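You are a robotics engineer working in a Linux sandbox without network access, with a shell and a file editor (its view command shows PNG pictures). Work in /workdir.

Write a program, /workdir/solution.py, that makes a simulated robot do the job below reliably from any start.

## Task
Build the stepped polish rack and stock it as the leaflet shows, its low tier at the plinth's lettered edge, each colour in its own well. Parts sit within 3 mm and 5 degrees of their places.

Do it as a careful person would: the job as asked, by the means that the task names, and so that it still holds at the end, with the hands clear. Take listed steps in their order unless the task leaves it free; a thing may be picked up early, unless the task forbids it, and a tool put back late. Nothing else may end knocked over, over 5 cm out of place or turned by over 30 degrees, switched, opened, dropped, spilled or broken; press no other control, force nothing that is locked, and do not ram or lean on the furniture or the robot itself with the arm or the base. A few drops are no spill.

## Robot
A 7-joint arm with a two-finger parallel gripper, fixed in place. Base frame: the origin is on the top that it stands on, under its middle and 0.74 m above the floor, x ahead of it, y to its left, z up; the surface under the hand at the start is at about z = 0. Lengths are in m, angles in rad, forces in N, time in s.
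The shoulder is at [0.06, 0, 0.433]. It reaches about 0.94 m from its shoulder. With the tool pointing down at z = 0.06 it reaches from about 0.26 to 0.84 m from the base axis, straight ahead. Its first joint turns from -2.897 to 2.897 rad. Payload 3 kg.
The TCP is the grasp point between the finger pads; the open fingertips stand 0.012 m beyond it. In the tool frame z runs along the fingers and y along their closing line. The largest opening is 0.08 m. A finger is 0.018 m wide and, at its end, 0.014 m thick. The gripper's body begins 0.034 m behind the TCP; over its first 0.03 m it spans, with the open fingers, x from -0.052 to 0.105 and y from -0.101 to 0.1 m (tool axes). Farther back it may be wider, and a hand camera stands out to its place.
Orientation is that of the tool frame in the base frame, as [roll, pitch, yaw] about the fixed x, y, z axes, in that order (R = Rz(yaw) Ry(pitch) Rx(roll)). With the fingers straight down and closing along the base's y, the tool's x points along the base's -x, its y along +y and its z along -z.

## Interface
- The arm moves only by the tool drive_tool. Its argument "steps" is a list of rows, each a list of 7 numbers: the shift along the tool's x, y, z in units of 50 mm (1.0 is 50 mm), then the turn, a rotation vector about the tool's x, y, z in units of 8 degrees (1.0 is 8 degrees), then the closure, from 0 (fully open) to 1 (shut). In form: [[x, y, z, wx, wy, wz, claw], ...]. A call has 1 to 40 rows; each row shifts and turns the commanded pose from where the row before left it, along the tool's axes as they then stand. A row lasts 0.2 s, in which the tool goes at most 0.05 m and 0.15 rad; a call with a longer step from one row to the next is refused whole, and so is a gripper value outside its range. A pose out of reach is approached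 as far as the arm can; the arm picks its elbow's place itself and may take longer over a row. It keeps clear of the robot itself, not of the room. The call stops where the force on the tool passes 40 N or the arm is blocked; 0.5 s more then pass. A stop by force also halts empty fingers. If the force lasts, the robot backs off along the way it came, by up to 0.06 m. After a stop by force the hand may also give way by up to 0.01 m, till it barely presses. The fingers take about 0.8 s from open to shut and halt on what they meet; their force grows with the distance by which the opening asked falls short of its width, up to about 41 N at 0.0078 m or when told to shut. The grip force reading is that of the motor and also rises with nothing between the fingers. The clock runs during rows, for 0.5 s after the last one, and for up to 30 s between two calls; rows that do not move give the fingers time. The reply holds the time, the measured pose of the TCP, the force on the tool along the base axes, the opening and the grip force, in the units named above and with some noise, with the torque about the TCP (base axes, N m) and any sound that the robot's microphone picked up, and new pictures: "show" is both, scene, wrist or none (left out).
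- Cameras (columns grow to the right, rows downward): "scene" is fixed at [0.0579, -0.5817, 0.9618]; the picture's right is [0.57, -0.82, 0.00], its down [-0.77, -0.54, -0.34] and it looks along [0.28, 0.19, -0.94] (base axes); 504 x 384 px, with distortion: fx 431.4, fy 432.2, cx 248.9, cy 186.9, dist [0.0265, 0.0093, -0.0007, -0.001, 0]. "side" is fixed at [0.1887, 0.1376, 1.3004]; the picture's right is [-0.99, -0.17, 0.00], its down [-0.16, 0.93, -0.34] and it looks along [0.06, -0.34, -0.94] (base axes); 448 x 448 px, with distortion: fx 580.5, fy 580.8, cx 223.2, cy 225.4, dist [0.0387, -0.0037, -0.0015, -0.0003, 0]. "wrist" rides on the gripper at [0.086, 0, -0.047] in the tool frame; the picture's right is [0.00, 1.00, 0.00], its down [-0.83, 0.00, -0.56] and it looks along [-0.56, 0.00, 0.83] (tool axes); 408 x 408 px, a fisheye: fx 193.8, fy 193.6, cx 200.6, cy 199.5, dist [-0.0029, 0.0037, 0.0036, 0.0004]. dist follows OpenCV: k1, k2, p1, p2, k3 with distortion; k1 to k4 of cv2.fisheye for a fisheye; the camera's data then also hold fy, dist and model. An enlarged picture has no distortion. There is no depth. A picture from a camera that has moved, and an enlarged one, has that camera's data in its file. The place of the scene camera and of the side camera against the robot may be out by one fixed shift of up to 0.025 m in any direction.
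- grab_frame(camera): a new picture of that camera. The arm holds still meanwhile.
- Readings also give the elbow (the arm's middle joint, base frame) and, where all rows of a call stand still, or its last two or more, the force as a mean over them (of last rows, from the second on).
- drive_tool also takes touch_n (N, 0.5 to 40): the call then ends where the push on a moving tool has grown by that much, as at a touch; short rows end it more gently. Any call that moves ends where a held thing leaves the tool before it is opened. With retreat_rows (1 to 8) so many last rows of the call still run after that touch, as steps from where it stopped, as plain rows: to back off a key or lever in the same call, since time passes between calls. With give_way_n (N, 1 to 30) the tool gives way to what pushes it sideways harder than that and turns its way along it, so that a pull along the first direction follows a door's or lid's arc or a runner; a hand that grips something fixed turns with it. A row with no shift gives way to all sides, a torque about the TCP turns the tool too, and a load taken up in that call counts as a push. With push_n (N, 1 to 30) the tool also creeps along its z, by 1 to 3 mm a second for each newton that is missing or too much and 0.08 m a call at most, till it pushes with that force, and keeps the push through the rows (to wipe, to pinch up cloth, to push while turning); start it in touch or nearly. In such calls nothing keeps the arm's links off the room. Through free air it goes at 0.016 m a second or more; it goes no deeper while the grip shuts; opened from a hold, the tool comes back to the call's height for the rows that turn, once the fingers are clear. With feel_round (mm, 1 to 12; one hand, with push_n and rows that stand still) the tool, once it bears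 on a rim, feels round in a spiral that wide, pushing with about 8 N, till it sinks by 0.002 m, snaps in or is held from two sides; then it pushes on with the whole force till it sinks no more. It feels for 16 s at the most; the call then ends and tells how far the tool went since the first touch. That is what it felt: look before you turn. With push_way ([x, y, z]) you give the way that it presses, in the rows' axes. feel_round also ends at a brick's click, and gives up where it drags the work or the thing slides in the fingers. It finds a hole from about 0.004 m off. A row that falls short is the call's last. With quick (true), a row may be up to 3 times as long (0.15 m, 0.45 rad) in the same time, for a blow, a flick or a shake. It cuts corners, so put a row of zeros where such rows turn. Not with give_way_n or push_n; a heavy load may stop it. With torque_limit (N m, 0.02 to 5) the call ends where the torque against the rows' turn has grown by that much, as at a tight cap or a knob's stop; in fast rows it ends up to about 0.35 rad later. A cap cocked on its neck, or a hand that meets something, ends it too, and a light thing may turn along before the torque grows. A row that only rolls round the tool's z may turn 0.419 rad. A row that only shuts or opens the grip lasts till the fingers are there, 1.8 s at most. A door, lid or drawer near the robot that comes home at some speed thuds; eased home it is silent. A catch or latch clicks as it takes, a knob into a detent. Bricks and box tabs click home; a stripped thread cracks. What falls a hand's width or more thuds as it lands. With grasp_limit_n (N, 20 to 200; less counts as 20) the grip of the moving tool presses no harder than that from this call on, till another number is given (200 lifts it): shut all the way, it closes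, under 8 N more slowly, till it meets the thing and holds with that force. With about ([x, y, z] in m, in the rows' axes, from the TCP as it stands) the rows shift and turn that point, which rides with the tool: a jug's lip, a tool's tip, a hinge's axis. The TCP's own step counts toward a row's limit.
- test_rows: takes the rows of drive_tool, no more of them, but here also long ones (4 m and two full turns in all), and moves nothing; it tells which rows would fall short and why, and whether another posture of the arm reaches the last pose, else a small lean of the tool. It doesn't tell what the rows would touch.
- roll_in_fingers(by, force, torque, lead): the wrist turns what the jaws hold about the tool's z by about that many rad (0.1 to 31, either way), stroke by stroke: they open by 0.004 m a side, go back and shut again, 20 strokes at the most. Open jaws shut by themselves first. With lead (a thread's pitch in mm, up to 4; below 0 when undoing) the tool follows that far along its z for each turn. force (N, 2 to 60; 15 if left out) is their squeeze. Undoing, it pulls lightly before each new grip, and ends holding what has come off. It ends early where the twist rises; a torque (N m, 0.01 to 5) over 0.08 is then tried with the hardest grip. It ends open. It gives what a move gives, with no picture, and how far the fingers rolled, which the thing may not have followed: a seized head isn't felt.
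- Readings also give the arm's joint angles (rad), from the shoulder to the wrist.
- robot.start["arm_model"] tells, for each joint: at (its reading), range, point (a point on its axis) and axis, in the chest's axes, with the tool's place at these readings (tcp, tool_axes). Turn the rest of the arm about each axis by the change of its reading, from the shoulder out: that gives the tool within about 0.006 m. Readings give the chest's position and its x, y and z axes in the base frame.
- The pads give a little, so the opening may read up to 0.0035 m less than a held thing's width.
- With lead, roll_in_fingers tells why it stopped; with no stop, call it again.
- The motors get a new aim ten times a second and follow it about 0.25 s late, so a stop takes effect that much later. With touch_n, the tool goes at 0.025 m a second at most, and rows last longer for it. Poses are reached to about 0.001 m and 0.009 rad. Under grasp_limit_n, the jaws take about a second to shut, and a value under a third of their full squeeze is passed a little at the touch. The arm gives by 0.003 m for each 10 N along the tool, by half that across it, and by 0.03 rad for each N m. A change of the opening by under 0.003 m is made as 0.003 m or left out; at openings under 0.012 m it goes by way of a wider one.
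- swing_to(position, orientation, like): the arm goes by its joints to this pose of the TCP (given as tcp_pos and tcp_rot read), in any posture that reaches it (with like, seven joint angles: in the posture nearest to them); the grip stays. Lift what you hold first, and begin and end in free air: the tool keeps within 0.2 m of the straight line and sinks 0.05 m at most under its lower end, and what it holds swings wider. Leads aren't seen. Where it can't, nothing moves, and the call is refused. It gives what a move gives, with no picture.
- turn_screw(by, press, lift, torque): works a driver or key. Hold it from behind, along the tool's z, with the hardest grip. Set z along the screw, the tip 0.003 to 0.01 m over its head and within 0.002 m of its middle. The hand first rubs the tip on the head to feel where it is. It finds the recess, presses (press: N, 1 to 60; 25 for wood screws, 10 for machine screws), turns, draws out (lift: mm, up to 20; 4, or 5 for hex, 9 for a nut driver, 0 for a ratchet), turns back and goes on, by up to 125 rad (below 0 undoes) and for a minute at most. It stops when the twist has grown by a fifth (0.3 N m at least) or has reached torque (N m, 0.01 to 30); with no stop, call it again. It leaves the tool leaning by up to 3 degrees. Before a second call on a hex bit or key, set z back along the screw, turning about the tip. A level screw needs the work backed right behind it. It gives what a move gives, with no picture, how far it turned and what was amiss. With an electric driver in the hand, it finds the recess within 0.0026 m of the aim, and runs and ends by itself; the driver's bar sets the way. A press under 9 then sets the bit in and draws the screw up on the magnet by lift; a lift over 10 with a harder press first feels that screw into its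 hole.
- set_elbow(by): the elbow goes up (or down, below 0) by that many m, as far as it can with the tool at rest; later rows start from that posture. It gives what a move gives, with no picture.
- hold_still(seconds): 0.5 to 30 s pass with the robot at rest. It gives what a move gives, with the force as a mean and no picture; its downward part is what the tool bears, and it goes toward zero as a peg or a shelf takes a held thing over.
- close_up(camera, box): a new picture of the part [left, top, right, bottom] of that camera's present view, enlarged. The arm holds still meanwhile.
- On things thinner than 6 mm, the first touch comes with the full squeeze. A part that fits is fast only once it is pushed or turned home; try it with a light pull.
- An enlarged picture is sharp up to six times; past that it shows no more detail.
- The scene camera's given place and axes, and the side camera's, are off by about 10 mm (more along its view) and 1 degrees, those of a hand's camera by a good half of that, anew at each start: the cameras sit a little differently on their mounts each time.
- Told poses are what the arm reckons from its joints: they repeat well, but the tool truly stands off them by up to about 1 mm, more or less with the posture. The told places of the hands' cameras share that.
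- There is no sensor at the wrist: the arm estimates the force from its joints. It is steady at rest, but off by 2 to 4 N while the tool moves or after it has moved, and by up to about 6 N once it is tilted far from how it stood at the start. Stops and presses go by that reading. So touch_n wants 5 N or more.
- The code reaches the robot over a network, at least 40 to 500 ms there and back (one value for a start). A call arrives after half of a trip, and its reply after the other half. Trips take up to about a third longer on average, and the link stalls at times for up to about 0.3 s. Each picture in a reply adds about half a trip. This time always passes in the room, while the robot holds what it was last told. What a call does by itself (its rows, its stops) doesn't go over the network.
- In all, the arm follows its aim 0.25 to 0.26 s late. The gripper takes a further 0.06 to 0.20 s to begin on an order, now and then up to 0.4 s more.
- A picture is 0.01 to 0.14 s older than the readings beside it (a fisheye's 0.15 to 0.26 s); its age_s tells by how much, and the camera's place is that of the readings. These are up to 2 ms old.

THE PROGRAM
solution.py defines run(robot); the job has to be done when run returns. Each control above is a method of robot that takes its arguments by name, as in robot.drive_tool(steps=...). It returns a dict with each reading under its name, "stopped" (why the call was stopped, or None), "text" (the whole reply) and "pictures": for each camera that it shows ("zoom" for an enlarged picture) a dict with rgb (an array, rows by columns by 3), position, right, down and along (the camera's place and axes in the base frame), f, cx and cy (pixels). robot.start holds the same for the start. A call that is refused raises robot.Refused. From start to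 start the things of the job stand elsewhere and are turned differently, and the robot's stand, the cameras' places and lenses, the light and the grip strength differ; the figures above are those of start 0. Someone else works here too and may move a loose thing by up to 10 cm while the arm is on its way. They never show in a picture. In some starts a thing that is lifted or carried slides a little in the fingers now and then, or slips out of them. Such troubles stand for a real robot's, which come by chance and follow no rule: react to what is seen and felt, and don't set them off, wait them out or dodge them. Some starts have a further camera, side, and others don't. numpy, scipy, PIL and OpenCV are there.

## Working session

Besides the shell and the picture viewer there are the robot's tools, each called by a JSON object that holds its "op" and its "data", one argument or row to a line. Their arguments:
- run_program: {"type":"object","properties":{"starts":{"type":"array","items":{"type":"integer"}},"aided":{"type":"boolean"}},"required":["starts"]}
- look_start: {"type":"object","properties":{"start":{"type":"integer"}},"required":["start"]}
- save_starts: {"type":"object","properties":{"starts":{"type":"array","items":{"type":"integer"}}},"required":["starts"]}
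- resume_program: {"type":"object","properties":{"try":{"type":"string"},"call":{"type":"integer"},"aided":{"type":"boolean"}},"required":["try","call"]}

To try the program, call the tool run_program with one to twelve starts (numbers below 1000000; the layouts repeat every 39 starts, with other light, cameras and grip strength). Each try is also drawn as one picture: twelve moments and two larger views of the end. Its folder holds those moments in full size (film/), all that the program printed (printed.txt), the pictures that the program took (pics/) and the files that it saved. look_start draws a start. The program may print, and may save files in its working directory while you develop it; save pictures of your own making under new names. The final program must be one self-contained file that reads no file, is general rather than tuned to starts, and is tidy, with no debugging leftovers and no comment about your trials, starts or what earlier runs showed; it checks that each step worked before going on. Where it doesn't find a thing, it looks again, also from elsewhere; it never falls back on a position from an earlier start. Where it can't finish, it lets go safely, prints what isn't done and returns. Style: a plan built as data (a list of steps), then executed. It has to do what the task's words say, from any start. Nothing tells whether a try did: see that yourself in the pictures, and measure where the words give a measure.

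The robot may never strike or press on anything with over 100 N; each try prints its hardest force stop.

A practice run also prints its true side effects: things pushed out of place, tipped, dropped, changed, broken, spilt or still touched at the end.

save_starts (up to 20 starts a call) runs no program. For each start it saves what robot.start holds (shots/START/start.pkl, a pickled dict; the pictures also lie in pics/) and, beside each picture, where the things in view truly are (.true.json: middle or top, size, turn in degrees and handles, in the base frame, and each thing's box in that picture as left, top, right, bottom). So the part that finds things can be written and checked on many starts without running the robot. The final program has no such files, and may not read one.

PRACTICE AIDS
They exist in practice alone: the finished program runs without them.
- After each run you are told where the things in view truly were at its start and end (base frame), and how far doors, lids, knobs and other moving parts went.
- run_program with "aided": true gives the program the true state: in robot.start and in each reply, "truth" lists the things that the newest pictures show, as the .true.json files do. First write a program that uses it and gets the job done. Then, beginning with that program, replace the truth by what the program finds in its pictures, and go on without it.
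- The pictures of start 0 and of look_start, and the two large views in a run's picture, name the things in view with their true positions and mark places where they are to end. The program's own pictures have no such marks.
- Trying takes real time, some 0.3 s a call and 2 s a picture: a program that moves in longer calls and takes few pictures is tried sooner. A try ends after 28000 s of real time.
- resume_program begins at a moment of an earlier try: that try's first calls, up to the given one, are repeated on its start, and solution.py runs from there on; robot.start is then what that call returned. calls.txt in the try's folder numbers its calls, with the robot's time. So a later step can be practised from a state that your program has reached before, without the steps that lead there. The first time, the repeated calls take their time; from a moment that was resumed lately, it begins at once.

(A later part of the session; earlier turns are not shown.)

```bash
cd /workdir; cat src/h_bench.py src/i_routes.py
```

```text
# ---------------------------------------------------------------- what is known of the work place

# For each shape: how many there are, the least score in a sweep and the least support of a fit.
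STOCK = {PLINTH: (1, 0.4, 0.7), LEAFLET: (1, 0.3, 0.7), TIER: (3, 0.55, 0.62), SIDE: (2, 0.65, 0.5), RAIL: (3, 0.85, 0.33),
         BOTTLE: (1, 0.5, 0.45)}
SORTS = [(shape, "") for shape in STOCK if shape is not BOTTLE] + [(BOTTLE, colour) for row in COLOURS for colour in row]


class Bench:
    """The things that have been seen: loose ones, the one in hand, and by name those that make up the rack."""

    def __init__(self):
        self.loose, self.held, self.built = [], None, {}
        self.fixtures, self.vacated, self.balks, self.phantoms, self.ghosts = [], [], [], [], []
        self.last_seen = {}
        self.rack_lost, self.leeway = False, 0.04
        self.white = np.full(3, 170.0)
        self.ground = [np.array([0.39, 0.0, 0.0])]

    @property
    def bodies(self):
        return self.loose + list(self.built.values())

    def all_of(self, shape, colour=""):
        return [b for b in self.bodies + [self.held] if b and b.shape is shape and b.colour == colour]

    def missing(self):
        return [sort for sort in SORTS if len(self.all_of(*sort)) < STOCK[sort[0]][0]]

    def room(self, *without):
        self.ghosts = [b for b in self.ghosts if (b.shape, b.colour) in self.missing()]
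        return Room([b for b in self.bodies + self.fixtures + self.ghosts if b not in without], self.ground, self.balks)

    def lose(self, body, lingers=True):
        """Forgets where a thing is. Till it is found again the arm keeps off its last place, if it may linger there."""
        self.last_seen[body.shape, body.colour] = body.place
        self.ghosts = [b for b in self.ghosts if (b.shape, b.colour) in self.missing()] + [replace(body)] * lingers
        self.loose = [b for b in self.loose if b is not body]
        self.built = {name: b for name, b in self.built.items() if b is not body}

    def pick_up(self, part):
        self.loose.remove(part)
        self.held = part
        self.fixtures += part.holders
        if part.pose[2, 2] > 0.99 and not part.astray:
            self.vacated.append(Body(part.shape, part.pose))

    # ---- the rack

    def seat(self, step):
        """Where a step's part belongs, going by its hosts."""
        targets = np.array([carry(self.built[host].pose, point) for host, point, _ in step.mates])
        own = np.array([point for _, _, point in step.mates])
        yaw = yaw_of(self.built[step.hosts[0]].pose)
        if len(own) > 1:
            yaw = math.atan2(*(targets[1] - targets[0])[1::-1]) - math.atan2(*(own[1] - own[0])[1::-1])
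        return level(*targets.mean(0), yaw) @ shift(*-own.mean(0))

    def seated(self, step, views):
        """The step's part if the views show it in its seat, where it may lean within its play; or None."""
        seat, kind = self.seat(step), step.kind
        mouth = shift(z=kind.depth / 2)
        scene = [b for b in self.bodies if b is not self.built.get(step.name)]
        tried = [Body(kind.shape, seat @ mouth @ turn(EX * lean * DEG) @ inverse(mouth), step.colour) for lean in kind.wobble]
        for body in tried:
            fit([Freedom([body], body.pose @ mouth, spread((1, 0.8, 0.7), (2.5, 1.5, 1)))], views, scene, (3, 2, 1.5, 1, 0.7))
        part = max(tried, key=lambda body: body.support)
        off = np.linalg.norm(offset(seat @ mouth, part.pose @ mouth)[:3] * (1, 1, 0.6))
        say("   seated?", step.name, offset(seat, part.pose) * 1000, "%.2f %.0f" % (part.support, part.evidence))
        there = part.support > (0.55 if kind is RAILS else 0.45) and off < 2.5 * MM and part.lean < (4 + max(kind.wobble)) * DEG
        return part if there and (not step.colour or colour_share(part, views, scene, self.white) > 0.1) else None

    def place_rack(self, pose):
        for name, body in self.built.items():
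            body.pose = level(*pose[:2, 3], 0, yaw_of(pose)) @ shift(*HOMES[name])

    def fit_rack(self, views, leeway, reaches, screens=()):
        """Fits the rack as one piece; tells what share of its edges then show."""
        plinth, rack = self.built["plinth"], [b for b in self.built.values() if b.shape in (PLINTH, SIDE, TIER)]
        self.place_rack(plinth.pose)
        freedom = Freedom(rack, plinth.pose, spread((leeway, leeway, 0.6), (0.03, 0.03, leeway / 2)))
        fit([freedom], views, self.bodies + list(screens), reaches)
        for name, body in self.built.items():
            body.pose = plinth.pose @ shift(*HOMES[name])
        return sum(b.support * b.evidence for b in rack) / (sum(b.evidence for b in rack) + 1e-9)

    def measure_rack(self, views, hosts=(), screens=()):
        """Finds the rack near its known place, and the hosts within their play; notes if it is not there."""
        before = self.built["plinth"].pose
        share = self.fit_rack(views, 1, (2.5, 1.5, 1), screens)
        if share < 0.65:
            near = self.built["plinth"].pose
            wider = self.fit_rack(views, 5, (8, 6, 4, 2.5, 1.5, 1), screens)
            if wider < share + 0.08:
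                self.place_rack(near)
                wider = self.fit_rack(views, 1, (1,), screens)
            share = wider
        say("   rack share %.2f" % share)
        self.rack_lost = share < 0.45
        if self.rack_lost:
            self.place_rack(before)
        elif hosts:
            fit([upright(self.built[name], (0.5, 0.5, 0.2), (0.1, 0.1, 0.3)) for name in hosts], views, self.bodies + list(screens), (1.5, 1, 0.7, 0.7))

    def find_rack(self, views):
        """Looks for the rack, as far as it is built, all round its last place."""
        self.measure_rack(views)
        if self.rack_lost:
            before = self.built["plinth"].pose
            whole = Shape("rack", [solid + HOMES[name] for name, b in self.built.items() for solid in b.shape.screens])
            for name, body in self.built.items():
                whole.include(body.shape, HOMES[name])
            for pose, _ in Chart(wide(views), before[:3, 3], 0.2, self.white).sweep(whole, np.eye(4), "", 4):
                self.place_rack(min((pose @ end for end in spins(2)), key=lambda pose: gap(before, pose)[1]))
                self.measure_rack(views)
                if not self.rack_lost:
                    self.ground += list(carry(self.built["plinth"].pose, PLINTH.corners))
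                    return
            self.place_rack(before)

    # ---- loose things

    def settle(self, shape, colour, pose, views):
        """The body that fits the views best near a pose, on the top or on a tray."""
        scene = [b for b in self.bodies if np.linalg.norm(b.place - pose[:3, 3]) < 0.3]
        ends = spins(2) if shape is TIER else [shift(x) for x in (0, -0.006, 0.006)] if shape is RAIL else spins(1)
        floors = [TRAY_FLOOR] if shape is RAIL and pose[2, 2] > 0.9 else [0, TRAY_FLOOR]
        tried = [Body(shape, shape.lowered(pose, floor) @ end, colour) for floor in floors for end in ends]
        for body in tried:
            fit([upright(body, (4, 4, 0.3), (0.05, 0.05, 3))], views, scene + body.holders, (5, 4, 2.5, 1.5, 1))
        return max(tried, key=lambda body: body.support)

    def refitted(self, part, shape, views, reaches):
        """A copy of a loose part, fitted afresh to the views."""
        scene = [b for b in self.bodies if b is not part] + part.holders
        floors = [0, TRAY_FLOOR] if part.shape is BOTTLE and not part.astray else [part.shape.underside(part.pose)]
        leeway = (4, 3) if part.astray else ((4, 4, 0.5), (0.1, 0.1, 3))
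        strays = (0, -0.006, 0.006, -0.012, 0.012) if shape is RAIL.close else (0,)
        tried = [Body(shape, shape.lowered(part.pose, floor) @ shift(stray), part.colour) for floor in floors for stray in strays]
        for body in tried:
            fit([upright(body, *leeway)], views + list(part.views), scene, reaches)
            judge(body, views, scene + [body])
        return max(tried, key=lambda body: body.support - 10 * np.linalg.norm((body.place - part.place)[:2]))

    def confirm(self, part, views):
        """Fits a part to near views; tells whether it is there, and forgets it if not."""
        body = self.refitted(part, part.shape.close, views, (6, 4, 2.5, 1.5, 1, 0.7))
        others = [b for b in self.bodies if b is not part]
        there = body.support > 0.4 and (not part.colour or colour_share(body, views, others, self.white) > 0.1)
        say("   confirm", (body.place - part.place) * 1000, "%.2f" % body.support, part.colour and "%.2f" % colour_share(body, views, others, self.white))
        if there:
            part.pose = body.pose
        else:
            self.phantoms.append(part)
            self.lose(part)
        return there

    def review(self, views, but=None):
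        """Checks the loose things near the camera and forgets those that the views show to be gone; tells if any are."""
        count = len(self.loose)
        for part in [b for b in self.loose if b.shape is not LEAFLET and b is not but]:
            if min(np.linalg.norm((part.place - view.pose[:3, 3])[:2]) for view in views) < 0.2:
                body = self.refitted(part, part.shape, views, (4, 2.5, 1.5))
                say("   review", part.shape.name, part.colour, (body.place - part.place) * 1000, "%.2f %.0f" % (body.support, body.evidence))
                if body.support < 0.25 and body.evidence > 0.3 * len(part.shape.samples):
                    self.lose(part)
        return len(self.loose) < count

    def admit(self, body, views, least_support):
        """Takes a body for a missing thing, if it is a good likeness and nothing else is known to be there."""
        disproved = sum(b.shape is body.shape and np.linalg.norm(b.place - body.place) < 0.008 for b in self.phantoms) > 1
        if (body.support > least_support and (body.shape, body.colour) in self.missing() and not disproved and not overlap(body, self.bodies)
                and (not body.colour or colour_share(body, views, self.bodies, self.white) > 0.15)):
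            self.loose.append(body)

    def discover(self, views, centre, reach, sorts=SORTS, sure=0.0):
        """Adds the missing things that the views show resting in their usual way within reach of a centre."""
        sorts = [sort for sort in self.missing() if sort in sorts]
        chart = Chart(wide(views), centre, reach, self.white, 0.27 if (LEAFLET, "") in sorts else 0.14)
        for shape, colour in sorts:
            count, least_score, least_support = STOCK[shape]
            found = [(score, self.settle(shape, colour, pose, views)) for rest in shape.rests
                     for pose, score in chart.sweep(shape, rest, colour, count + 1) if score > least_score]
            for _, body in sorted(found, key=lambda pair: -pair[0] - pair[1].support):
                self.admit(body, views, max(least_support, sure))

    def rummage(self, views, centre, reach, sort):
        """Bodies of a sort that the views may show within reach of a centre, however they lie or lean; the likeliest first."""
        (shape, colour), clue = sort, sort[0].clue
        scene = [b for b in self.bodies if np.linalg.norm((b.place - centre)[:2]) < reach + 0.15]
        solids = Solids([(b.pose, b.shape.solids) for b in scene])
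        top = max([0.06] + [carry(b.pose, b.shape.corners)[:, 2].max() + 0.02 for b in scene if b.shape in (TIER, SIDE)])
        chart = Chart(wide(views), centre, reach, self.white, 0.11, scene)
        guesses = [guess for lean in clue.leans for floor in np.arange(-0.004, top, 0.012 if clue is shape else 0.008)
                   for guess in chart.sweep(clue, clue.lowered(lean @ shift(*-clue.middle), floor), colour, 2)]

        def plausible(body, leeway):
            depth = min(shape.underside(body.pose), solids.gap_to(Solids([(np.eye(4), shape.screens)]), body.pose))
            return -leeway < depth < 0.016 + leeway and not overlap(body, scene)

        bodies, begun = [], []
        for pose, score in sorted(guesses, key=lambda guess: -guess[1]):
            ends = carry(pose, clue.corners)
            if len(bodies) > 160 or any(np.linalg.norm(ends - other, axis=1).max() < 0.012 for other in begun):
                continue
            begun.append(ends)
            for body in (Body(shape, pose @ setting, colour, astray=True) for setting in shape.settings):
                if plausible(body, 0.012):
                    fit([upright(body, 5, 8)], views, scene, (6, 5, 4, 2.5, 1.5, 1))
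                    bodies.append(body)
                    body.rank, body.score = len(begun), score  # DEV
        return sorted((body for body in bodies if plausible(body, 0.005)), key=lambda body: -body.merit)

    def add_landmarks(self, view):
        """Adds the plinth and the tiers that one view shows, however far off the camera's told pose is."""
        chart = Chart([view], view.pose[:3, 3], 0.42, self.white)
        for shape, floor in ((PLINTH, 0), (TIER, TRAY_FLOOR)):
            count, least_score, least_support = STOCK[shape]
            for pose, score in chart.sweep(shape, np.eye(4), "", count):
                body = Body(shape, shift(z=floor) @ pose)
                if score > least_score and (shape, "") in self.missing() and not overlap(body, self.bodies):
                    trial = Body(shape, body.pose)
                    fit([upright(trial, (10, 10, 12), (1, 1, 3))], [view], (), (6, 4, 2.5, 1.5, 1))
                    if trial.support > least_support:
                        self.loose.append(body)

    def calibrate(self, views, mount, reaches):
        """Finds how the camera sits on the hand from the plinth and the tiers, and what white looks like."""
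        marks = [b for b in self.bodies if b.shape in (PLINTH, TIER)]
        for body in marks:
            body.pose = level(*body.pose[:2, 3], 0 if body.shape is PLINTH else TRAY_FLOOR, yaw_of(body.pose))
        fit([upright(b, (20, 20, 0.3 if b.shape is PLINTH else 2), (0.05, 0.05, 5)) for b in marks], views, self.bodies, reaches, mount)
        spots = [carry(b.pose, (x, y, TIER_TOP)) for b in self.all_of(TIER) for x in (-0.07, -0.0235, 0.0235, 0.07) for y in (-0.006, 0.006)]
        if spots:
            shown = [view.colours(view.pixels(np.array(spots)))[view.sees(np.array(spots), self.bodies)] for view in views]
            self.white = np.median(np.vstack(shown + [self.white]), 0)


# ---------------------------------------------------------------- choosing grasps, routes and viewpoints

SLACK = 4.5 * MM
FOLDED = 2.96


@dataclass(eq=False)
class Leg:
    """One end of a transfer: the part's pose there, the tool's way out as shifts, and the joints at its end."""
    pose: np.ndarray
    way: list
    cost: float
    joints: np.ndarray = None


@dataclass(eq=False)
class Transfer:
    part: Body
    grasp: Grasp
    take: Leg
    put: Leg

    @property
    def cost(self):
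        return self.grasp.cost + self.take.cost + self.put.cost


def along(way, pose):
    return [shift(*step) @ pose for step in way]


def backed_off(tool, distance=0.032):
    """The tool drawn back as steeply as the plane of its pads allows."""
    return shift(*distance * unit(EZ - tool[2, 1] * tool[:3, 1])) @ tool


def legs(kind, grasp, poses, ways, room, slack=0.0):
    """The legs that the hand has room for if it may stay high by slack, the cheapest first."""
    bare, laden = hand(grasp.opening), hand(grasp.width, (inverse(grasp.pose), kind.shape.solids))
    found = []
    for pose in poses:
        tool = pose @ grasp.pose
        if tool[2, 2] > -0.45 or carry(tool, fingertips(grasp.opening))[:, 2].min() < kind.shape.underside(pose) - 0.5 * MM:
            continue
        at_part = crowding(min(room.hand_gap(bare, shift(z=slack) @ tool), room.hand_gap(bare, backed_off(tool))), 0.012)
        for extra, way in ways if at_part < math.inf else []:
            route = along(way, tool)
            passed = between(route[1], route[-1], 0.02)
            cost = extra + max(at_part, crowding(min(room.hand_gap(laden, p) for p in passed) + MM, 0.008))
            found.append(Leg(pose, way, float(cost)))
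            if cost <= extra + at_part:
                break
    return sorted((leg for leg in found if leg.cost < math.inf), key=lambda leg: leg.cost)


def best_leg(options, grasp, room, near, limit=math.inf):
    """The leg that is cheapest, and under a limit, once the arm's posture counts too; or None."""
    best = None
    for leg in options:
        if leg.cost >= limit:
            break
        cost, joints = room.posture(along(leg.way, leg.pose @ grasp.pose), near)
        if leg.cost + cost < limit:
            best, limit = Leg(leg.pose, leg.way, leg.cost + cost, joints), leg.cost + cost - 0.1
    return best


def ways_out(kind, place):
    """Straight up, or up a little and then away from the robot or towards it; each with its cost."""
    up, outward = (kind.depth + 0.008) * EZ, unit((place - SHOULDER) * (1, 1, 0))
    return [(cost, [0 * up, up, up + rise * EZ + out * outward]) for cost, rise, out in
            ((0, 0.04, 0), (0.5, 0.04, 0.04), (1, 0.03, 0.08), (1, 0.04, -0.05))]


def ways_in(step, seat):
    """From the seat up to where the part waits: inward of its mates, so that the camera sees them."""
    kind = step.kind
    inward = -np.sign(np.mean([point[0] for _, point, _ in step.mates]))
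    hover = seat[:3, :3] @ (np.array(kind.hover) * (inward, 1, 1)) + kind.depth * EZ
    return [(0, [0 * EZ, hover[2] * EZ, hover]), (1, [0 * EZ, (kind.depth + 0.012) * EZ])]


def best_transfer(bench, kind, parts, targets, put_ways, joints, rough):
    """The cheapest way to bring one of the parts to one of the target poses, or None."""
    targets = [target @ twin for target in targets for twin in kind.twins]
    rooms = {part: bench.room(part) for part in parts}
    best, limit = None, math.inf
    for grasp, part in itertools.product(sorted(kind.grasps, key=lambda grasp: grasp.cost), parts):
        if grasp.cost < limit and (rough or not grasp.rough):
            room = rooms[part]
            takes = legs(kind, grasp, [part.pose @ twin for twin in kind.twins], ways_out(kind, part.place), room)
            puts = legs(kind, grasp, targets, put_ways, room, SLACK * (kind is RAILS)) if takes else []
            take = best_leg(takes, grasp, room, joints, limit - grasp.cost - puts[0].cost) if puts else None
            put = best_leg(puts, grasp, room, take.joints, limit - grasp.cost - take.cost) if take else None
            if put:
                best = Transfer(part, grasp, take, put)
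                limit = best.cost - 0.1
    return best


def rises(room, solids, pose, joints):
    """The pose and ever higher ones to which the tool can go straight up; each with the joints there."""
    found = [(pose, joints)]
    near = min(room.gap_along(joints[None], solids), 0.01)
    for height in (0.025, 0.05, 0.08, 0.12, 0.17, 0.23):
        passed = follow(found[-1][1], between(found[-1][0], shift(z=height) @ pose, 0.02))
        if passed is None or passed[-1, 3] > max(FOLDED, joints[3]) or room.gap_along(passed, solids) < near - MM:
            break
        found.append((shift(z=height) @ pose, passed[-1]))
    return found


def swept(first, last):
    return np.linspace(first, last, 2 + int(np.abs(last - first).max() / 0.04))


def roominess(room, solids, pose):
    return min(room.hand_gap(solids, pose), solids.underside(pose) - 2 * TRAY_FLOOR)


def passable(room, solids, passed, margins):
    """Whether the hand keeps these margins in the postures passed, and the arm half as much."""
    return ((room.arm_gaps(passed) > margins / 2).all()
            and all(roominess(room, solids, pose) > margin for pose, margin in zip(forward(passed)[0], margins)))


def detour(room, solids, first, last, ample):
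    """Postures that lead from first to last round all obstacles, found by growing a random tree from each; or None."""
    ends = np.array([first, last])
    spare = np.array([min(roominess(room, solids, forward(end)[0][0]), 2 * room.arm_gaps(end)[0]) - MM for end in ends])

    def free(one, other):
        passed = swept(one, other)
        margins = (spare + 0.02 * np.abs(passed[:, None] - ends).max(2)).min(1)
        return passable(room, solids, passed, np.minimum(margins, ample))

    def nearest(tree, joints):
        return min(tree, key=lambda path: np.abs(path[-1] - joints) @ (2, 2, 1, 2, 1, 1, 0.5))

    random, trees = np.random.default_rng(0), [[[first]], [[last]]]
    for count in range(600):
        wish = first + (last - first) * random.uniform(0, 1, 7) + random.normal(0, 0.3, 7) - (0, 0.3, 0, 0.15, 0, 0, 0)
        path = nearest(trees[count % 2], wish)
        step = path[-1] + (wish - path[-1]) * min(1, random.uniform(0.1, 0.7) / np.abs(wish - path[-1]).max())
        step = np.clip(step, JOINT_RANGE[:, 0] + 0.05, JOINT_RANGE[:, 1] - 0.05)
        if free(path[-1], step):
            trees[count % 2].append(path + [step])
            other = nearest(trees[1 - count % 2], step)
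            if free(step, other[-1]):
                stops = (path + [step] + other[::-1])[::-1 if count % 2 else 1]
                kept = [0]
                while kept[-1] < len(stops) - 1:
                    kept.append(next(k for k in range(len(stops) - 1, kept[-1], -1) if free(stops[kept[-1]], stops[k])))
                return [stops[k] for k in kept[1:]]
    return None


def passage(room, solids, start, start_joints, end, end_joints):
    """The lowest roomy passage between two poses: the pose to climb to, the postures to swing to, and the pose
    at the last of these."""
    climbs, descents = rises(room, solids, start, start_joints), rises(room, solids, end, end_joints)
    pairs = sorted(itertools.product(range(len(climbs)), range(len(descents))), key=lambda pair: pair[0] ** 2 + pair[1] ** 2)
    for ample in (0.026, 0.014, 0.005):
        for (here, first), (there, last) in ((climbs[i], descents[j]) for i, j in pairs):
            passed = swept(first, last)
            if passable(room, solids, passed, np.full(len(passed), ample)):
                return here, [last], there
        (here, first), (there, last) = climbs[:3][-1], descents[:3][-1]
        stops = detour(room, solids, first, last, ample)
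        if stops:
            return here, stops, there
    raise Hindrance("there is no clear way for the arm")


def viewpoint(room, solids, target, eyes, screens, near):
    """The best tool pose and joints from which the camera, at one of the eyes (cost, place), sees the target; or None."""
    options = []
    for (extra, eye), azimuth, pitch in itertools.product(eyes, range(0, 360, 20), (0, 20, -20)):
        tool = leaning((0, 0, 0), azimuth, pitch)
        tool[:3, 3] = eye - carry(tool, MOUNT[:3, 3])
        sight = unit(carry(inverse(tool @ MOUNT), target))
        if sight[2] > 0.75 and sight[1] < 0.2 and not any(
                hidden(carry(inverse(b.pose), [target]), carry(inverse(b.pose), eye), b.shape.screens, MM)[0] for b in screens):
            options.append((extra + 4 * (1 - sight[2]) + (pitch / 40) ** 2 + crowding(room.hand_gap(solids, tool) - 0.01), tool))
    best, least = None, math.inf
    for cost, tool in sorted(options, key=lambda option: option[0]):
        if cost >= least:
            break
        strained, joints = room.posture([tool], near)
        if cost + strained < least:
            best, least = (tool, joints), cost + strained
    return best
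```

```bash
cd /workdir; cat src/k_job.py
```

```text
# ---------------------------------------------------------------- the job

TOUCH = 7
ATTEMPTS, ROUNDS = 6, 4
NEAREST = 0.255
PECKS = [(0, 0), (0, 0), (0.7, 0), (-0.7, 0), (0, 0.7), (0, -0.7)]
SLIPS = ([(drop, 0, twist) for twist in (0, -4, 4, -8, 8, -13, 13) for drop in (0, 3, 7, 12, 18, 24)]
         + [(0, stray, 0) for stray in (-6, 6, -12, 12)])
SETTING_DOWN = [(0, [0 * EZ, 0.025 * EZ, 0.045 * EZ])]


class Job(Scout):
    """Carries out the steps of the plan."""

    def __init__(self, robot):
        super().__init__(robot)
        self.step = self.taken = None

    # ---- handling one part

    def take(self, kind, transfer):
        arm, bench, part, grasp = self.arm, self.bench, transfer.part, transfer.grasp
        part.pose = transfer.take.pose
        arm.set_fingers(grasp.opening)
        self.travel(along(transfer.take.way, part.pose @ grasp.pose)[-1], transfer.take.joints)
        views = arm.look(carry(part.pose, kind.marks), 0.08)
        if not bench.confirm(part, views):
            raise Trouble("the part is not where it was")
        if bench.review(views[:1], part):
            bench.discover(views, part.place, 0.25, sure=0.6)
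        route = along(transfer.take.way, part.pose @ grasp.pose)
        if bench.room(part).hand_gap(hand(grasp.opening), route[0]) < -MM:
            raise Trouble("the part has shifted")
        arm.move(backed_off(route[0]))
        if not (arm.drive(backed_off(route[0], 0.007), stride=0.005, touch_n=TOUCH) and arm.drive(route[0], stride=0.002, touch_n=TOUCH)):
            arm.move(backed_off(arm.pose, MM))
        if gap(arm.goal, route[0])[0] > 0.0045:
            bench.balks.append(route[0])
            raise Trouble("the fingers met something")
        arm.set_fingers(0)
        if not max(grasp.width - 0.006, 0.0007) < arm.opening < grasp.width + 0.003:
            bench.balks.append(route[0])
            arm.set_fingers(grasp.opening)
            raise Trouble("the fingers did not close on the part")
        bench.pick_up(part)
        self.taken = grasp.pose @ shift(*offset(route[0], arm.goal)[:3] * (1, 0, 1))
        self.grasp, arm.holding = replace(grasp, pose=self.taken), arm.opening
        arm.move(route[1], stride=0.006)
        arm.move(route[2])

    def measure_grip(self, kind, points=()):
        """Finds how the part sits in the fingers, however it has slid; gives the views, which also cover the points.
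        The pads centre the part, so what it seems to lie off their middle goes into the camera's calibration."""
        arm, bench, part = self.arm, self.bench, self.bench.held
        views = arm.look([*carry(arm.pose @ inverse(self.grasp.pose), kind.marks), *points])
        tool = views[0].tool

        def slip_of(pose):
            return offset(np.eye(4), inverse(tool) @ pose @ self.taken)

        def fitted(pose, reaches):
            body = Body(part.shape.close, tool @ nudge(slip_of(pose) * (1, 0, 1, 0, 1, 0)) @ inverse(self.taken))
            fit([Freedom([body], tool, spread((2, 0.7, 2.5), kind.play))], views, bench.bodies, reaches)
            return body

        best, merit = None, -1.0
        for drop, stray, twist in SLIPS:
            doubt = 0.004 * drop + 0.015 * abs(stray) + (0.2 + 0.005 * abs(twist)) / kind.play[1] * bool(twist)
            if 0.9 - doubt > merit:
                slipped = backed_off(tool, -drop * MM) @ shift(stray * MM) @ turn(EY * twist * DEG)
                body = fitted(slipped @ inverse(self.grasp.pose), (4, 2.5, 1.5, 1))
                best, merit = max((best, merit), (body, body.support - doubt), key=lambda pair: pair[1])
        body = fitted(best.pose, (2.5, 1.5, 1, 0.7))
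        aside = slip_of(body.pose)[1]
        arm.mount.pose = shift(x=-aside * (body.support > 0.7)) @ arm.mount.pose
        part.pose, part.support = shift(*-aside * tool[:3, 1]) @ body.pose, body.support
        self.grasp.pose = inverse(part.pose) @ tool
        return views

    def lower(self, goal, clearance):
        """Brings the tool over a goal and down till the part touches, or the hand nearly does;
        tells how far short of the goal it stays."""
        arm, room, bare = self.arm, self.bench.room(), hand(self.arm.opening)
        over = shift(z=clearance) @ goal
        arm.move(shift(z=max(0, arm.goal[2, 3] - over[2, 3])) @ over, over, stride=0.008)
        ends = [shift(z=z) @ goal for z in np.arange(-0.006, clearance, 0.5 * MM)]
        arm.drive(next((end for end in ends if room.hand_gap(bare, end) > 0.7 * MM), over), stride=0.003, touch_n=TOUCH)
        return arm.pose[2, 3] - goal[2, 3]

    def let_go(self):
        """Opens the fingers and draws them back; the part counts as lost till it is seen again."""
        self.arm.set_fingers(self.grasp.opening)
        self.give_up_part(lingers=True)
        self.arm.move(backed_off(self.arm.goal), stride=0.01)

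    def give_up_part(self, lingers):
        bench = self.bench
        bench.held.pose = self.arm.pose @ inverse(self.grasp.pose)
        bench.lose(bench.held, lingers)
        bench.held = None

    def set_down(self, kind, leg):
        part = self.bench.held
        self.travel(along(leg.way, leg.pose @ self.grasp.pose)[-1], leg.joints)
        self.measure_grip(kind)
        self.lower(leg.pose @ self.grasp.pose, 0.02 if part.shape.holder else 0.012)
        self.let_go()
        self.bench.loose.append(Body(part.shape, leg.pose, part.colour, astray=leg.pose[2, 2] < 0.9))

    def insert(self, step, leg):
        arm, bench, kind, part = self.arm, self.bench, step.kind, self.bench.held
        twin = inverse(bench.seat(step)) @ leg.pose
        self.travel(along(leg.way, leg.pose @ self.grasp.pose)[-1], leg.joints)
        for peck in PECKS:
            mouths = [carry(bench.built[host].pose, point) + kind.depth * EZ for host, point, _ in step.mates]
            bench.measure_rack(self.measure_grip(kind, mouths), step.hosts, [part])
            if bench.rack_lost:
                raise Trouble("the rack is not where it was")
            goal = bench.seat(step) @ shift(*np.array(peck) * MM) @ twin @ self.grasp.pose
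            if self.lower(goal, kind.depth + 0.005) < kind.depth / 2:
                break
            arm.move(shift(z=0.006) @ arm.goal, stride=0.004)
        else:
            self.grasp.rough = True
            raise Trouble("the part does not go in")
        arm.move(shift(z=0.7 * MM) @ arm.goal)
        if kind is TIERS:
            self.draw_outward()
        release = arm.goal
        self.let_go()
        for _ in range(3):
            if self.check_seat(step, part).lean < 3.5 * DEG or kind is not RAILS:
                break
            self.straighten(release)

    def check_seat(self, step, part):
        """Looks from just above whether the part that was let go is in its seat; gives it as it shows there."""
        arm, bench = self.arm, self.bench
        arm.move(shift(z=0.02) @ arm.goal)
        aslant = shift(*-0.03 * bench.built["plinth"].pose[:3, 1]) @ arm.goal
        passed = follow(arm.joints, between(arm.goal, aslant, 0.01))
        if step.kind is RAILS and passed is not None and bench.room().gap_along(passed, self.solids()) > 0.008:
            arm.move(aslant)
        views = arm.look(carry(part.pose, step.kind.marks) if step.kind is RAILS else ())
        bench.measure_rack(views, step.hosts, [part])
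        seated = self.note_seated(step, views)
        if not seated:
            bench.built.pop(step.name, None)
            raise Trouble("the part does not sit right")
        return seated

    def straighten(self, release):
        """Pinches a part that leans in its seat upright, from the pose in which it was let go."""
        arm = self.arm
        arm.move(shift(z=0.02) @ backed_off(release), backed_off(release))
        if arm.drive(shift(z=MM) @ release, stride=0.004, touch_n=TOUCH):
            arm.set_fingers(0)
            arm.set_fingers(self.grasp.opening)
        arm.move(backed_off(arm.goal), stride=0.01)

    def draw_outward(self):
        """Slides the rack a little away from the robot, by the tier in the hand, if it is too near to be stocked."""
        arm, bench = self.arm, self.bench
        plinth, start = bench.built["plinth"], arm.goal
        outward, back = (bench.held.place - SHOULDER) * (1, 1, 0), plinth.pose[:3, 1]
        way = shift(*back * min(NEAREST - np.linalg.norm(outward), bench.leeway))
        others = bench.room(*bench.built.values()).things
        if (way[:3, 3] @ unit(outward) > 0.008 and unit(outward) @ back > 0.7
                and others.gap_to(Solids([(np.eye(4), PLINTH.solids)]), way @ plinth.pose) > 0.005):
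            arm.drive(way @ start, stride=0.004, touch_n=3 * TOUCH)
            moved = (arm.goal - start)[:3, 3]
            bench.leeway -= np.linalg.norm(moved)
            bench.place_rack(shift(*moved) @ plinth.pose)

    # ---- working through the plan

    def resting_places(self, kind, part):
        """Poses in which a part can be set down, the better group first."""
        spots = [b.pose for b in self.bench.vacated if b.shape is kind.shape or (b.shape is TIER and kind is BOTTLES)]
        upright_ones = [spot @ end for spot in spots for end in (spins(2) if kind is TIERS else spins(1))]
        on_end = [TIER.lowered(spot @ spin @ turn(EY * angle * DEG), spot[2, 3])
                  for spot in spots for spin in spins(4) for angle in (90, -90) if kind is TIERS and abs(part.pose[2, 0]) < 0.9]
        others = [b for b in self.bench.bodies if b is not part]
        return [[pose for pose in poses if not overlap(Body(kind.shape, pose), others)] for poses in (upright_ones, on_end)]

    def go_on_with_held(self, step):
        """Fits the part that is still in the hand, or else sets it down."""
        bench, kind = self.bench, step.kind
        seat, room = bench.seat(step), bench.room()
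        choices = [([] if self.grasp.rough else [seat], ways_in(step, seat))]
        for poses, ways in choices + [(poses, SETTING_DOWN) for poses in self.resting_places(kind, bench.held)]:
            options = legs(kind, self.grasp, [pose @ twin for pose in poses for twin in kind.twins], ways, room, SLACK)
            leg = best_leg(options, self.grasp, room, self.arm.joints)
            if leg:
                return self.set_down(kind, leg) if ways is SETTING_DOWN else self.insert(step, leg)
        raise Impasse("there is no place for the part")

    def attempt(self, step):
        """Brings the step's part a stage further: into the rack, or to where it can be taken better."""
        arm, bench, kind = self.arm, self.bench, step.kind
        if not bench.built:
            self.find_front(self.survey())
        if bench.rack_lost:
            self.search_rack()
        if bench.held:
            return self.go_on_with_held(step)
        if step.sort in bench.missing():
            return self.search(step)
        parts = [b for b in bench.loose if (b.shape, b.colour) == step.sort]
        parts = [b for b in parts if b.astray] or parts
        seat = bench.seat(step)
        direct = best_transfer(bench, kind, parts, [seat], ways_in(step, seat), arm.joints, rough=False)
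        if direct:
            self.take(kind, direct)
            return self.insert(step, direct.put)
        for places in self.resting_places(kind, parts[0]):
            relay = best_transfer(bench, kind, parts, places, SETTING_DOWN, arm.joints, rough=True)
            if relay:
                self.take(kind, relay)
                return self.set_down(kind, relay.put)
        raise Impasse("there is no way to take the part")

    def recover(self):
        """Takes the hand back if it met trouble close to something, and notes a part that it has lost."""
        try:
            if roominess(self.bench.room(), self.solids(), self.arm.goal) < 0.012:
                self.arm.drive(backed_off(self.arm.goal, 0.03), stride=0.01, touch_n=2 * TOUCH)
        except Trouble as trouble:
            print(trouble)
        if self.bench.held and self.arm.holding is None:
            self.give_up_part(lingers=False)

    def persist(self, name, action, done):
        """Repeats an action till its aim is reached or it has met too much trouble."""
        troubles = 0
        for _ in range(3 * ATTEMPTS):
            if done() or troubles >= ATTEMPTS:
                break
            try:
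                action()
            except Trouble as trouble:
                print(f"{name}: {trouble}")
                troubles += trouble.weight
                self.recover()

    def empty_hand(self):
        """Sets a held part down on a resting place, or else lowers it till it touches and lets go."""
        arm = self.arm
        self.grasp.rough = True
        try:
            self.go_on_with_held(self.step)
        except Trouble:
            if arm.holding is None:
                raise
            arm.drive(shift(z=-self.solids().underside(arm.goal)) @ arm.goal, stride=0.005, touch_n=TOUCH)
            self.let_go()

    def perform(self, step):
        self.step = step
        self.persist(step.name, lambda: self.attempt(step), lambda: step.name in self.bench.built)
        self.persist(step.name, self.empty_hand, lambda: not self.bench.held)

    def withdraw(self):
        """Lifts the hand well clear of everything."""
        arm = self.arm
        arm.drive(rises(self.bench.room(), self.solids(), arm.goal, arm.joints)[:4][-1][0])

    def left_to_do(self):
        return [step for step in PLAN if step.name not in self.bench.built]


def run(robot):
    job = Job(robot)
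    for count in range(ROUNDS):
        open_steps = job.left_to_do()
        for step in open_steps:
            if all(name in job.bench.built for name in step.needs):
                job.perform(step)
        if count and job.left_to_do() == open_steps:
            break
        if not job.left_to_do():
            looks = []
            job.persist("last look", lambda: looks.append(job.inspect()), lambda: looks)
        if not job.left_to_do():
            break
    job.withdraw()
    print("Not done: " + ", ".join(step.name for step in job.left_to_do()) if job.left_to_do() else "The rack is built and stocked.")
```

```bash
cd /workdir; cat src/j_scout.py; cat src/a_geometry.py
```

```text
# ---------------------------------------------------------------- getting about and looking round

def lettering(plinth, sign, view):
    """How much more upright strokes show in the middle of one of the plinth's long faces than beside it."""
    xs, zs = np.arange(-0.04, 0.04, 0.2 * MM), np.arange(0.005, 0.0145, 0.5 * MM)
    points = carry(plinth.pose, np.stack(np.meshgrid(xs, [sign * PLINTH_Y], zs), -1)[0])
    face = np.log(view.colours(view.pixels(points)).mean(2) + 8)
    strokes = (ndimage.gaussian_filter(face, (1.5, 2)) - ndimage.gaussian_filter(face, (10, 2))) ** 2
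    seen = view.sees(points.reshape(-1, 3)).reshape(face.shape).all(1)
    middle, beside = seen & (np.abs(xs) < 0.012), seen & (np.abs(xs) > 0.022)
    return math.sqrt(strokes[middle].mean() / strokes[beside].mean()) if min(middle.sum(), beside.sum()) > 40 else None


class Scout:
    """Takes the hand and its camera about the work place, and keeps the bench's picture of it true."""

    def __init__(self, robot):
        self.arm, self.bench = Arm(robot), Bench()
        self.bench.ground.append(self.arm.pose[:3, 3])
        self.grasp = None
        self.bearings = itertools.cycle(np.array([90, 90, 55, 125]) * DEG)

    def solids(self):
        loads = [(inverse(self.grasp.pose), self.bench.held.shape.solids)] if self.bench.held else []
        return hand(self.arm.opening, *loads)

    def look(self, points=(), field=0.07):
        """Pictures of the surroundings, in which a held part counts as a screen."""
        views = self.arm.look(points, field)
        for view in views if self.bench.held else []:
            view.screens.append((view.tool @ inverse(self.grasp.pose), self.bench.held.shape.solids, -2 * MM))
        return views

    def travel(self, pose, joints):
        arm = self.arm
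        try:
            here, stops, there = passage(self.bench.room(), self.solids(), arm.goal, arm.joints, pose, joints)
            arm.move(here)
            for stop in stops[:-1]:
                arm.swing(stop)
            arm.swing(stops[-1], there)
            arm.move(pose, stride=0.015)
        except Hindrance:
            self.bench.balks.append(pose)
            raise

    def overlook(self, place):
        """Takes the camera high over a place and looks down."""
        azimuth, radius = math.atan2(*(place - SHOULDER)[1::-1]), np.linalg.norm((place - SHOULDER)[:2])
        spot = SHOULDER * (1, 1, 0) + np.clip(radius, 0.33, 0.6) * heading(azimuth) + 0.32 * EZ
        pose = aim(spot, azimuth + math.pi, 20 * DEG)
        joints = self.bench.room().posture([pose], self.arm.joints)[1]
        if joints is None:
            return []
        self.travel(pose, joints)
        return self.look()

    def peer(self, target, eyes, points=(), field=0.07, screens=()):
        """Looks at a target from the best of the eyes (cost, place) that the camera can get to."""
        for _ in range(3):
            spot = viewpoint(self.bench.room(), self.solids(), target, eyes, screens, self.arm.joints)
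            if spot is None:
                break
            try:
                self.travel(*spot)
                return self.look(points, field)
            except Hindrance as hindrance:
                print(f"another viewpoint is needed: {hindrance}")
        return []

    def circle_round(self, place, height, count, points=(), field=0.07):
        """Looks at a place from that many sides, other ones each time, from about that height or more."""
        views = []
        for azimuth in np.arange(count) * 2 * math.pi / count + math.atan2(*(place - SHOULDER)[1::-1]) + next(self.bearings):
            eyes = [(12 * up + abs(swerve) + 20 * (0.08 - out), place * (1, 1, 0) + out * heading(azimuth + swerve) + (height + up) * EZ)
                    for up in (0, 0.05, 0.11) for swerve in (0, 0.6, -0.6) for out in (0.08, 0.04)]
            views += self.peer(place, eyes, points, field)
        return views

    # ---- the first look round

    def survey(self):
        bench, views, visited = self.bench, [], []
        place = bench.ground[0]
        while place is not None:
            visited.append(place)
            for view in self.overlook(place):
                views.append(view)
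                bench.loose = [b for b in bench.loose if b.shape in (PLINTH, TIER)]
                bench.add_landmarks(view)
                bench.calibrate(views, self.arm.mount, (12, 12, 8, 6, 4, 3, 2, 1.5, 1))
                bench.discover(views, np.mean(visited, 0), 0.62)
                bench.ground += [b.place for b in bench.bodies if b.shape in (PLINTH, TIER)]
            place = self.next_outlook(visited)
        if not bench.all_of(PLINTH):
            raise Absence("the plinth is not to be seen")
        return views

    def next_outlook(self, visited):
        def remoteness(place):
            return min(np.linalg.norm((place - other)[:2]) for other in visited)

        places = [b.place for b in self.bench.bodies if b.shape is not LEAFLET]
        for group in ([PLINTH], [TIER, SIDE], [RAIL, BOTTLE]):
            known = [b.place for b in self.bench.bodies if b.shape in group]
            if known and remoteness(np.median(known, 0)) > 0.12 and len(visited) < 6:
                self.bench.ground.append(np.median(known, 0))
                return np.median(known, 0)
        if self.bench.missing():
            fan = [SHOULDER * (1, 1, 0) + radius * heading(azimuth * DEG) for radius in (0.33, 0.5) for azimuth in range(-105, 106, 15)]
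            fan = [p for p in fan if remoteness(p) > 0.15 and min(np.linalg.norm((p - q)[:2]) for q in places + visited[:1]) < 0.2]
            return min(fan, key=remoteness, default=None) if len(visited) < 9 else None
        return None

    def find_front(self, views):
        """Turns the plinth's axes so that its lettered face is the front."""
        bench = self.bench
        plinth = bench.all_of(PLINTH)[0]
        marks = {}
        for sign in (-1, 1):
            face = carry(plinth.pose, (0, sign * PLINTH_Y, PLINTH_TOP / 2))
            eyes = [(cost + abs(x) * 5, carry(plinth.pose, (x, sign * (PLINTH_Y + out), up))) for x in (0, -0.06, 0.06)
                    for cost, out, up in ((0, 0.09, 0.17), (0.3, 0.11, 0.22), (0.6, 0.06, 0.16), (1.2, 0.06, 0.21), (2, 0.04, 0.16))]
            near = self.peer(face, eyes, [face], 0.09, [b for b in bench.bodies if b is not plinth])
            if near:
                views += near
                bench.calibrate(views, self.arm.mount, (6, 4, 3, 2, 1.5, 1, 0.7))
                marks[sign] = lettering(plinth, sign, views[-1])
        say("lettering", marks, plinth.support, "missing", [(s.name, c) for s, c in bench.missing()])
        votes = sum(sign * math.log(mark / 1.8) for sign, mark in marks.items() if mark)
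        if abs(votes) < 0.2 or plinth.support < 0.5:
            bench.loose = []
            raise Trouble("the plinth's lettering cannot be made out")
        if votes > 0:
            plinth.pose = plinth.pose @ turn(EZ * math.pi)
        bench.loose = [b for b in bench.loose if b.shape in (PLINTH, TIER)]
        bench.discover(views, plinth.place, 0.62)
        bench.loose.remove(plinth)
        bench.built["plinth"] = plinth
        bench.ground += [point for b in bench.bodies if b.shape is not LEAFLET for point in carry(b.pose, b.shape.corners)]

    # ---- finding things again

    def search_rack(self):
        bench = self.bench
        views = self.circle_round(bench.built["plinth"].place, 0.38, 3)
        bench.find_rack(views)
        if bench.rack_lost:
            raise Absence("the rack is not to be seen")
        bench.review(views)

    def search(self, step):
        """Looks for a step's part round its last place, however it may lie there, and then everywhere."""
        bench, sort = self.bench, step.sort
        place = bench.last_seen.get(sort, bench.built["plinth"].place) * (1, 1, 0.5)
        top = max([0.12] + [carry(b.pose, b.shape.corners)[:, 2].max() for b in bench.built.values()])
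        views = self.circle_round(place, top + 0.14, 3)
        if np.linalg.norm((place - bench.built["plinth"].place)[:2]) < 0.2:
            bench.find_rack(views)
            if self.note_seated(step, views):
                return
        bench.review(views)
        bench.discover(views, place, 0.3, sure=0.6)
        if sort in bench.missing():
            self.examine(bench.rummage(views, place, 0.13, sort), views)
        if sort in bench.missing():
            known = np.array([b.place for b in bench.bodies + bench.vacated if b.shape is not LEAFLET])
            for spot in (known[known[:, 1].argmin()], bench.built["plinth"].place, known[known[:, 1].argmax()]):
                views += self.overlook(spot)
            bench.review(views)
            bench.discover(views, place, 0.62)
        if sort in bench.missing():
            self.examine(bench.rummage(views, place, 0.3, sort), views)
        if sort in bench.missing():
            raise Absence("the part is not to be seen")

    def examine(self, guesses, views):
        """Takes a closer look at the likeliest guesses, and admits the first that stands it."""
        bench = self.bench
        for _ in range(2):
            say("   guesses", [(np.round(b.place * 1000), round(b.support, 2), round(b.evidence)) for b in guesses[:6]])
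            if not guesses or guesses[0].support < 0.35:
                return
            place, shape = guesses[0].place, guesses[0].shape
            alike = [b for b in guesses if np.linalg.norm(b.place - place) < 0.04]
            guesses = [b for b in guesses if b not in alike]
            bench.fixtures.append(alike[0])
            try:
                near = self.circle_round(place, place[2] + 0.16, 2, [place], 2.2 * np.abs(shape.corners - shape.middle).max())
            finally:
                bench.fixtures.remove(alike[0])
            for body in alike[:8]:
                fit([upright(body, 4, 8)], views + near, bench.bodies, (4, 2.5, 1.5, 1, 0.7))
                judge(body, near, bench.bodies + [body])
                body.views = tuple(near)
            best = max(alike[:8], key=lambda body: body.merit)
            say("   examined", best.place * 1000, best.pose[2, :3], "%.2f %.0f" % (best.support, best.evidence))
            bench.admit(best, views + near, 0.45)
            if best in bench.loose:
                return

    def inspect(self):
        """Looks the rack over from its front, and strikes off the rails and bottles that are not in their seats."""
        bench, views = self.bench, []
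        rack = bench.built["plinth"].pose
        for x in (-0.05, 0.05):
            eyes = [(cost, carry(rack, (x, y, z))) for cost, y, z in ((0, -0.13, 0.27), (0.5, -0.09, 0.29), (1.5, -0.03, 0.31), (3, 0.05, 0.33))]
            views += self.peer(carry(rack, (0, 0, 0.1)), eyes, [carry(rack, (x, 0, 0.11))], 0.15)
        bench.find_rack(views)
        for step in PLAN:
            if step.kind in (RAILS, BOTTLES) and not self.note_seated(step, views):
                place = bench.built[step.name].place
                if not self.note_seated(step, self.circle_round(place, place[2] + 0.19, 2, [place], 0.16)):
                    bench.lose(bench.built[step.name])

    def note_seated(self, step, views):
        """Counts a step as done if the views show its part in its seat; gives the part as they show it."""
        part = None if self.bench.rack_lost else self.bench.seated(step, views)
        if part:
            self.bench.built[step.name] = Body(part.shape, self.bench.seat(step), part.colour)
        return part
import itertools
import math
from dataclasses import dataclass, field, replace

import cv2
import numpy as np
from scipy import ndimage
from scipy.spatial.transform import Rotation

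MM = 0.001
DEG = math.pi / 180
EX, EY, EZ = np.eye(3)


# ---------------------------------------------------------------- rigid poses

def shift(x=0.0, y=0.0, z=0.0):
    pose = np.eye(4)
    pose[:3, 3] = x, y, z
    return pose


def turn(rotvec):
    pose = np.eye(4)
    pose[:3, :3] = cv2.Rodrigues(np.asarray(rotvec, float))[0]
    return pose


def level(x, y, z, yaw):
    return shift(x, y, z) @ turn(EZ * yaw)


def inverse(pose):
    out = np.eye(4)
    out[:3, :3] = pose[:3, :3].T
    out[:3, 3] = -pose[:3, :3].T @ pose[:3, 3]
    return out


def carry(pose, points):
    return np.asarray(points, float) @ pose[:3, :3].T + pose[:3, 3]


def nudge(six):
    """The small motion made of a shift and a rotation vector."""
    return shift(*six[:3]) @ turn(six[3:])


def offset(pose, other):
    """Shift and rotation vector that lead from pose to other, in the axes of pose."""
    step = inverse(pose) @ other
    return np.r_[step[:3, 3], Rotation.from_matrix(step[:3, :3]).as_rotvec()]


def gap(pose, other):
    six = offset(pose, other)
    return np.linalg.norm(six[:3]), np.linalg.norm(six[3:])


def yaw_of(pose):
    return math.atan2(pose[1, 0], pose[0, 0])


def unit(vectors):
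    return vectors / (np.linalg.norm(vectors, axis=-1, keepdims=True) + 1e-12)


def dot(a, b):
    return np.sum(a * b, axis=-1)


def heading(angle):
    return np.array([math.cos(angle), math.sin(angle), 0.0])


def wrap(angle):
    return (angle + math.pi) % (2 * math.pi) - math.pi


def box(x, y, z):
    """A box given by its three ranges, as its low and its high corner."""
    return np.sort(np.array([x, y, z], float).T, axis=0)
```

```bash
cd /workdir; ls runs; grep -l "slipped" runs/0[01]*/log.txt runs/020*/log.txt runs/021*/log.txt 2>/dev/null
```

```text
003_start0
004_start0
005_start0
006_start0
007_start39
008_start10
008_start12
008_start16
008_start2
008_start30
008_start9
009_start0
010_start0
011_start0
012_start0
013_start0
014_start0
015_start0
016_start10
016_start29
016_start6
017_start10
018_start21
019_start6
020_start1
020_start21
020_start24
020_start3
020_start45
020_start9
021_start24
021_start63
022_start1
022_start14
022_start17
022_start24
022_start35
022_start6
runs/011_start0/log.txt
runs/014_start0/log.txt
runs/020_start24/log.txt
runs/020_start45/log.txt
runs/020_start9/log.txt
```

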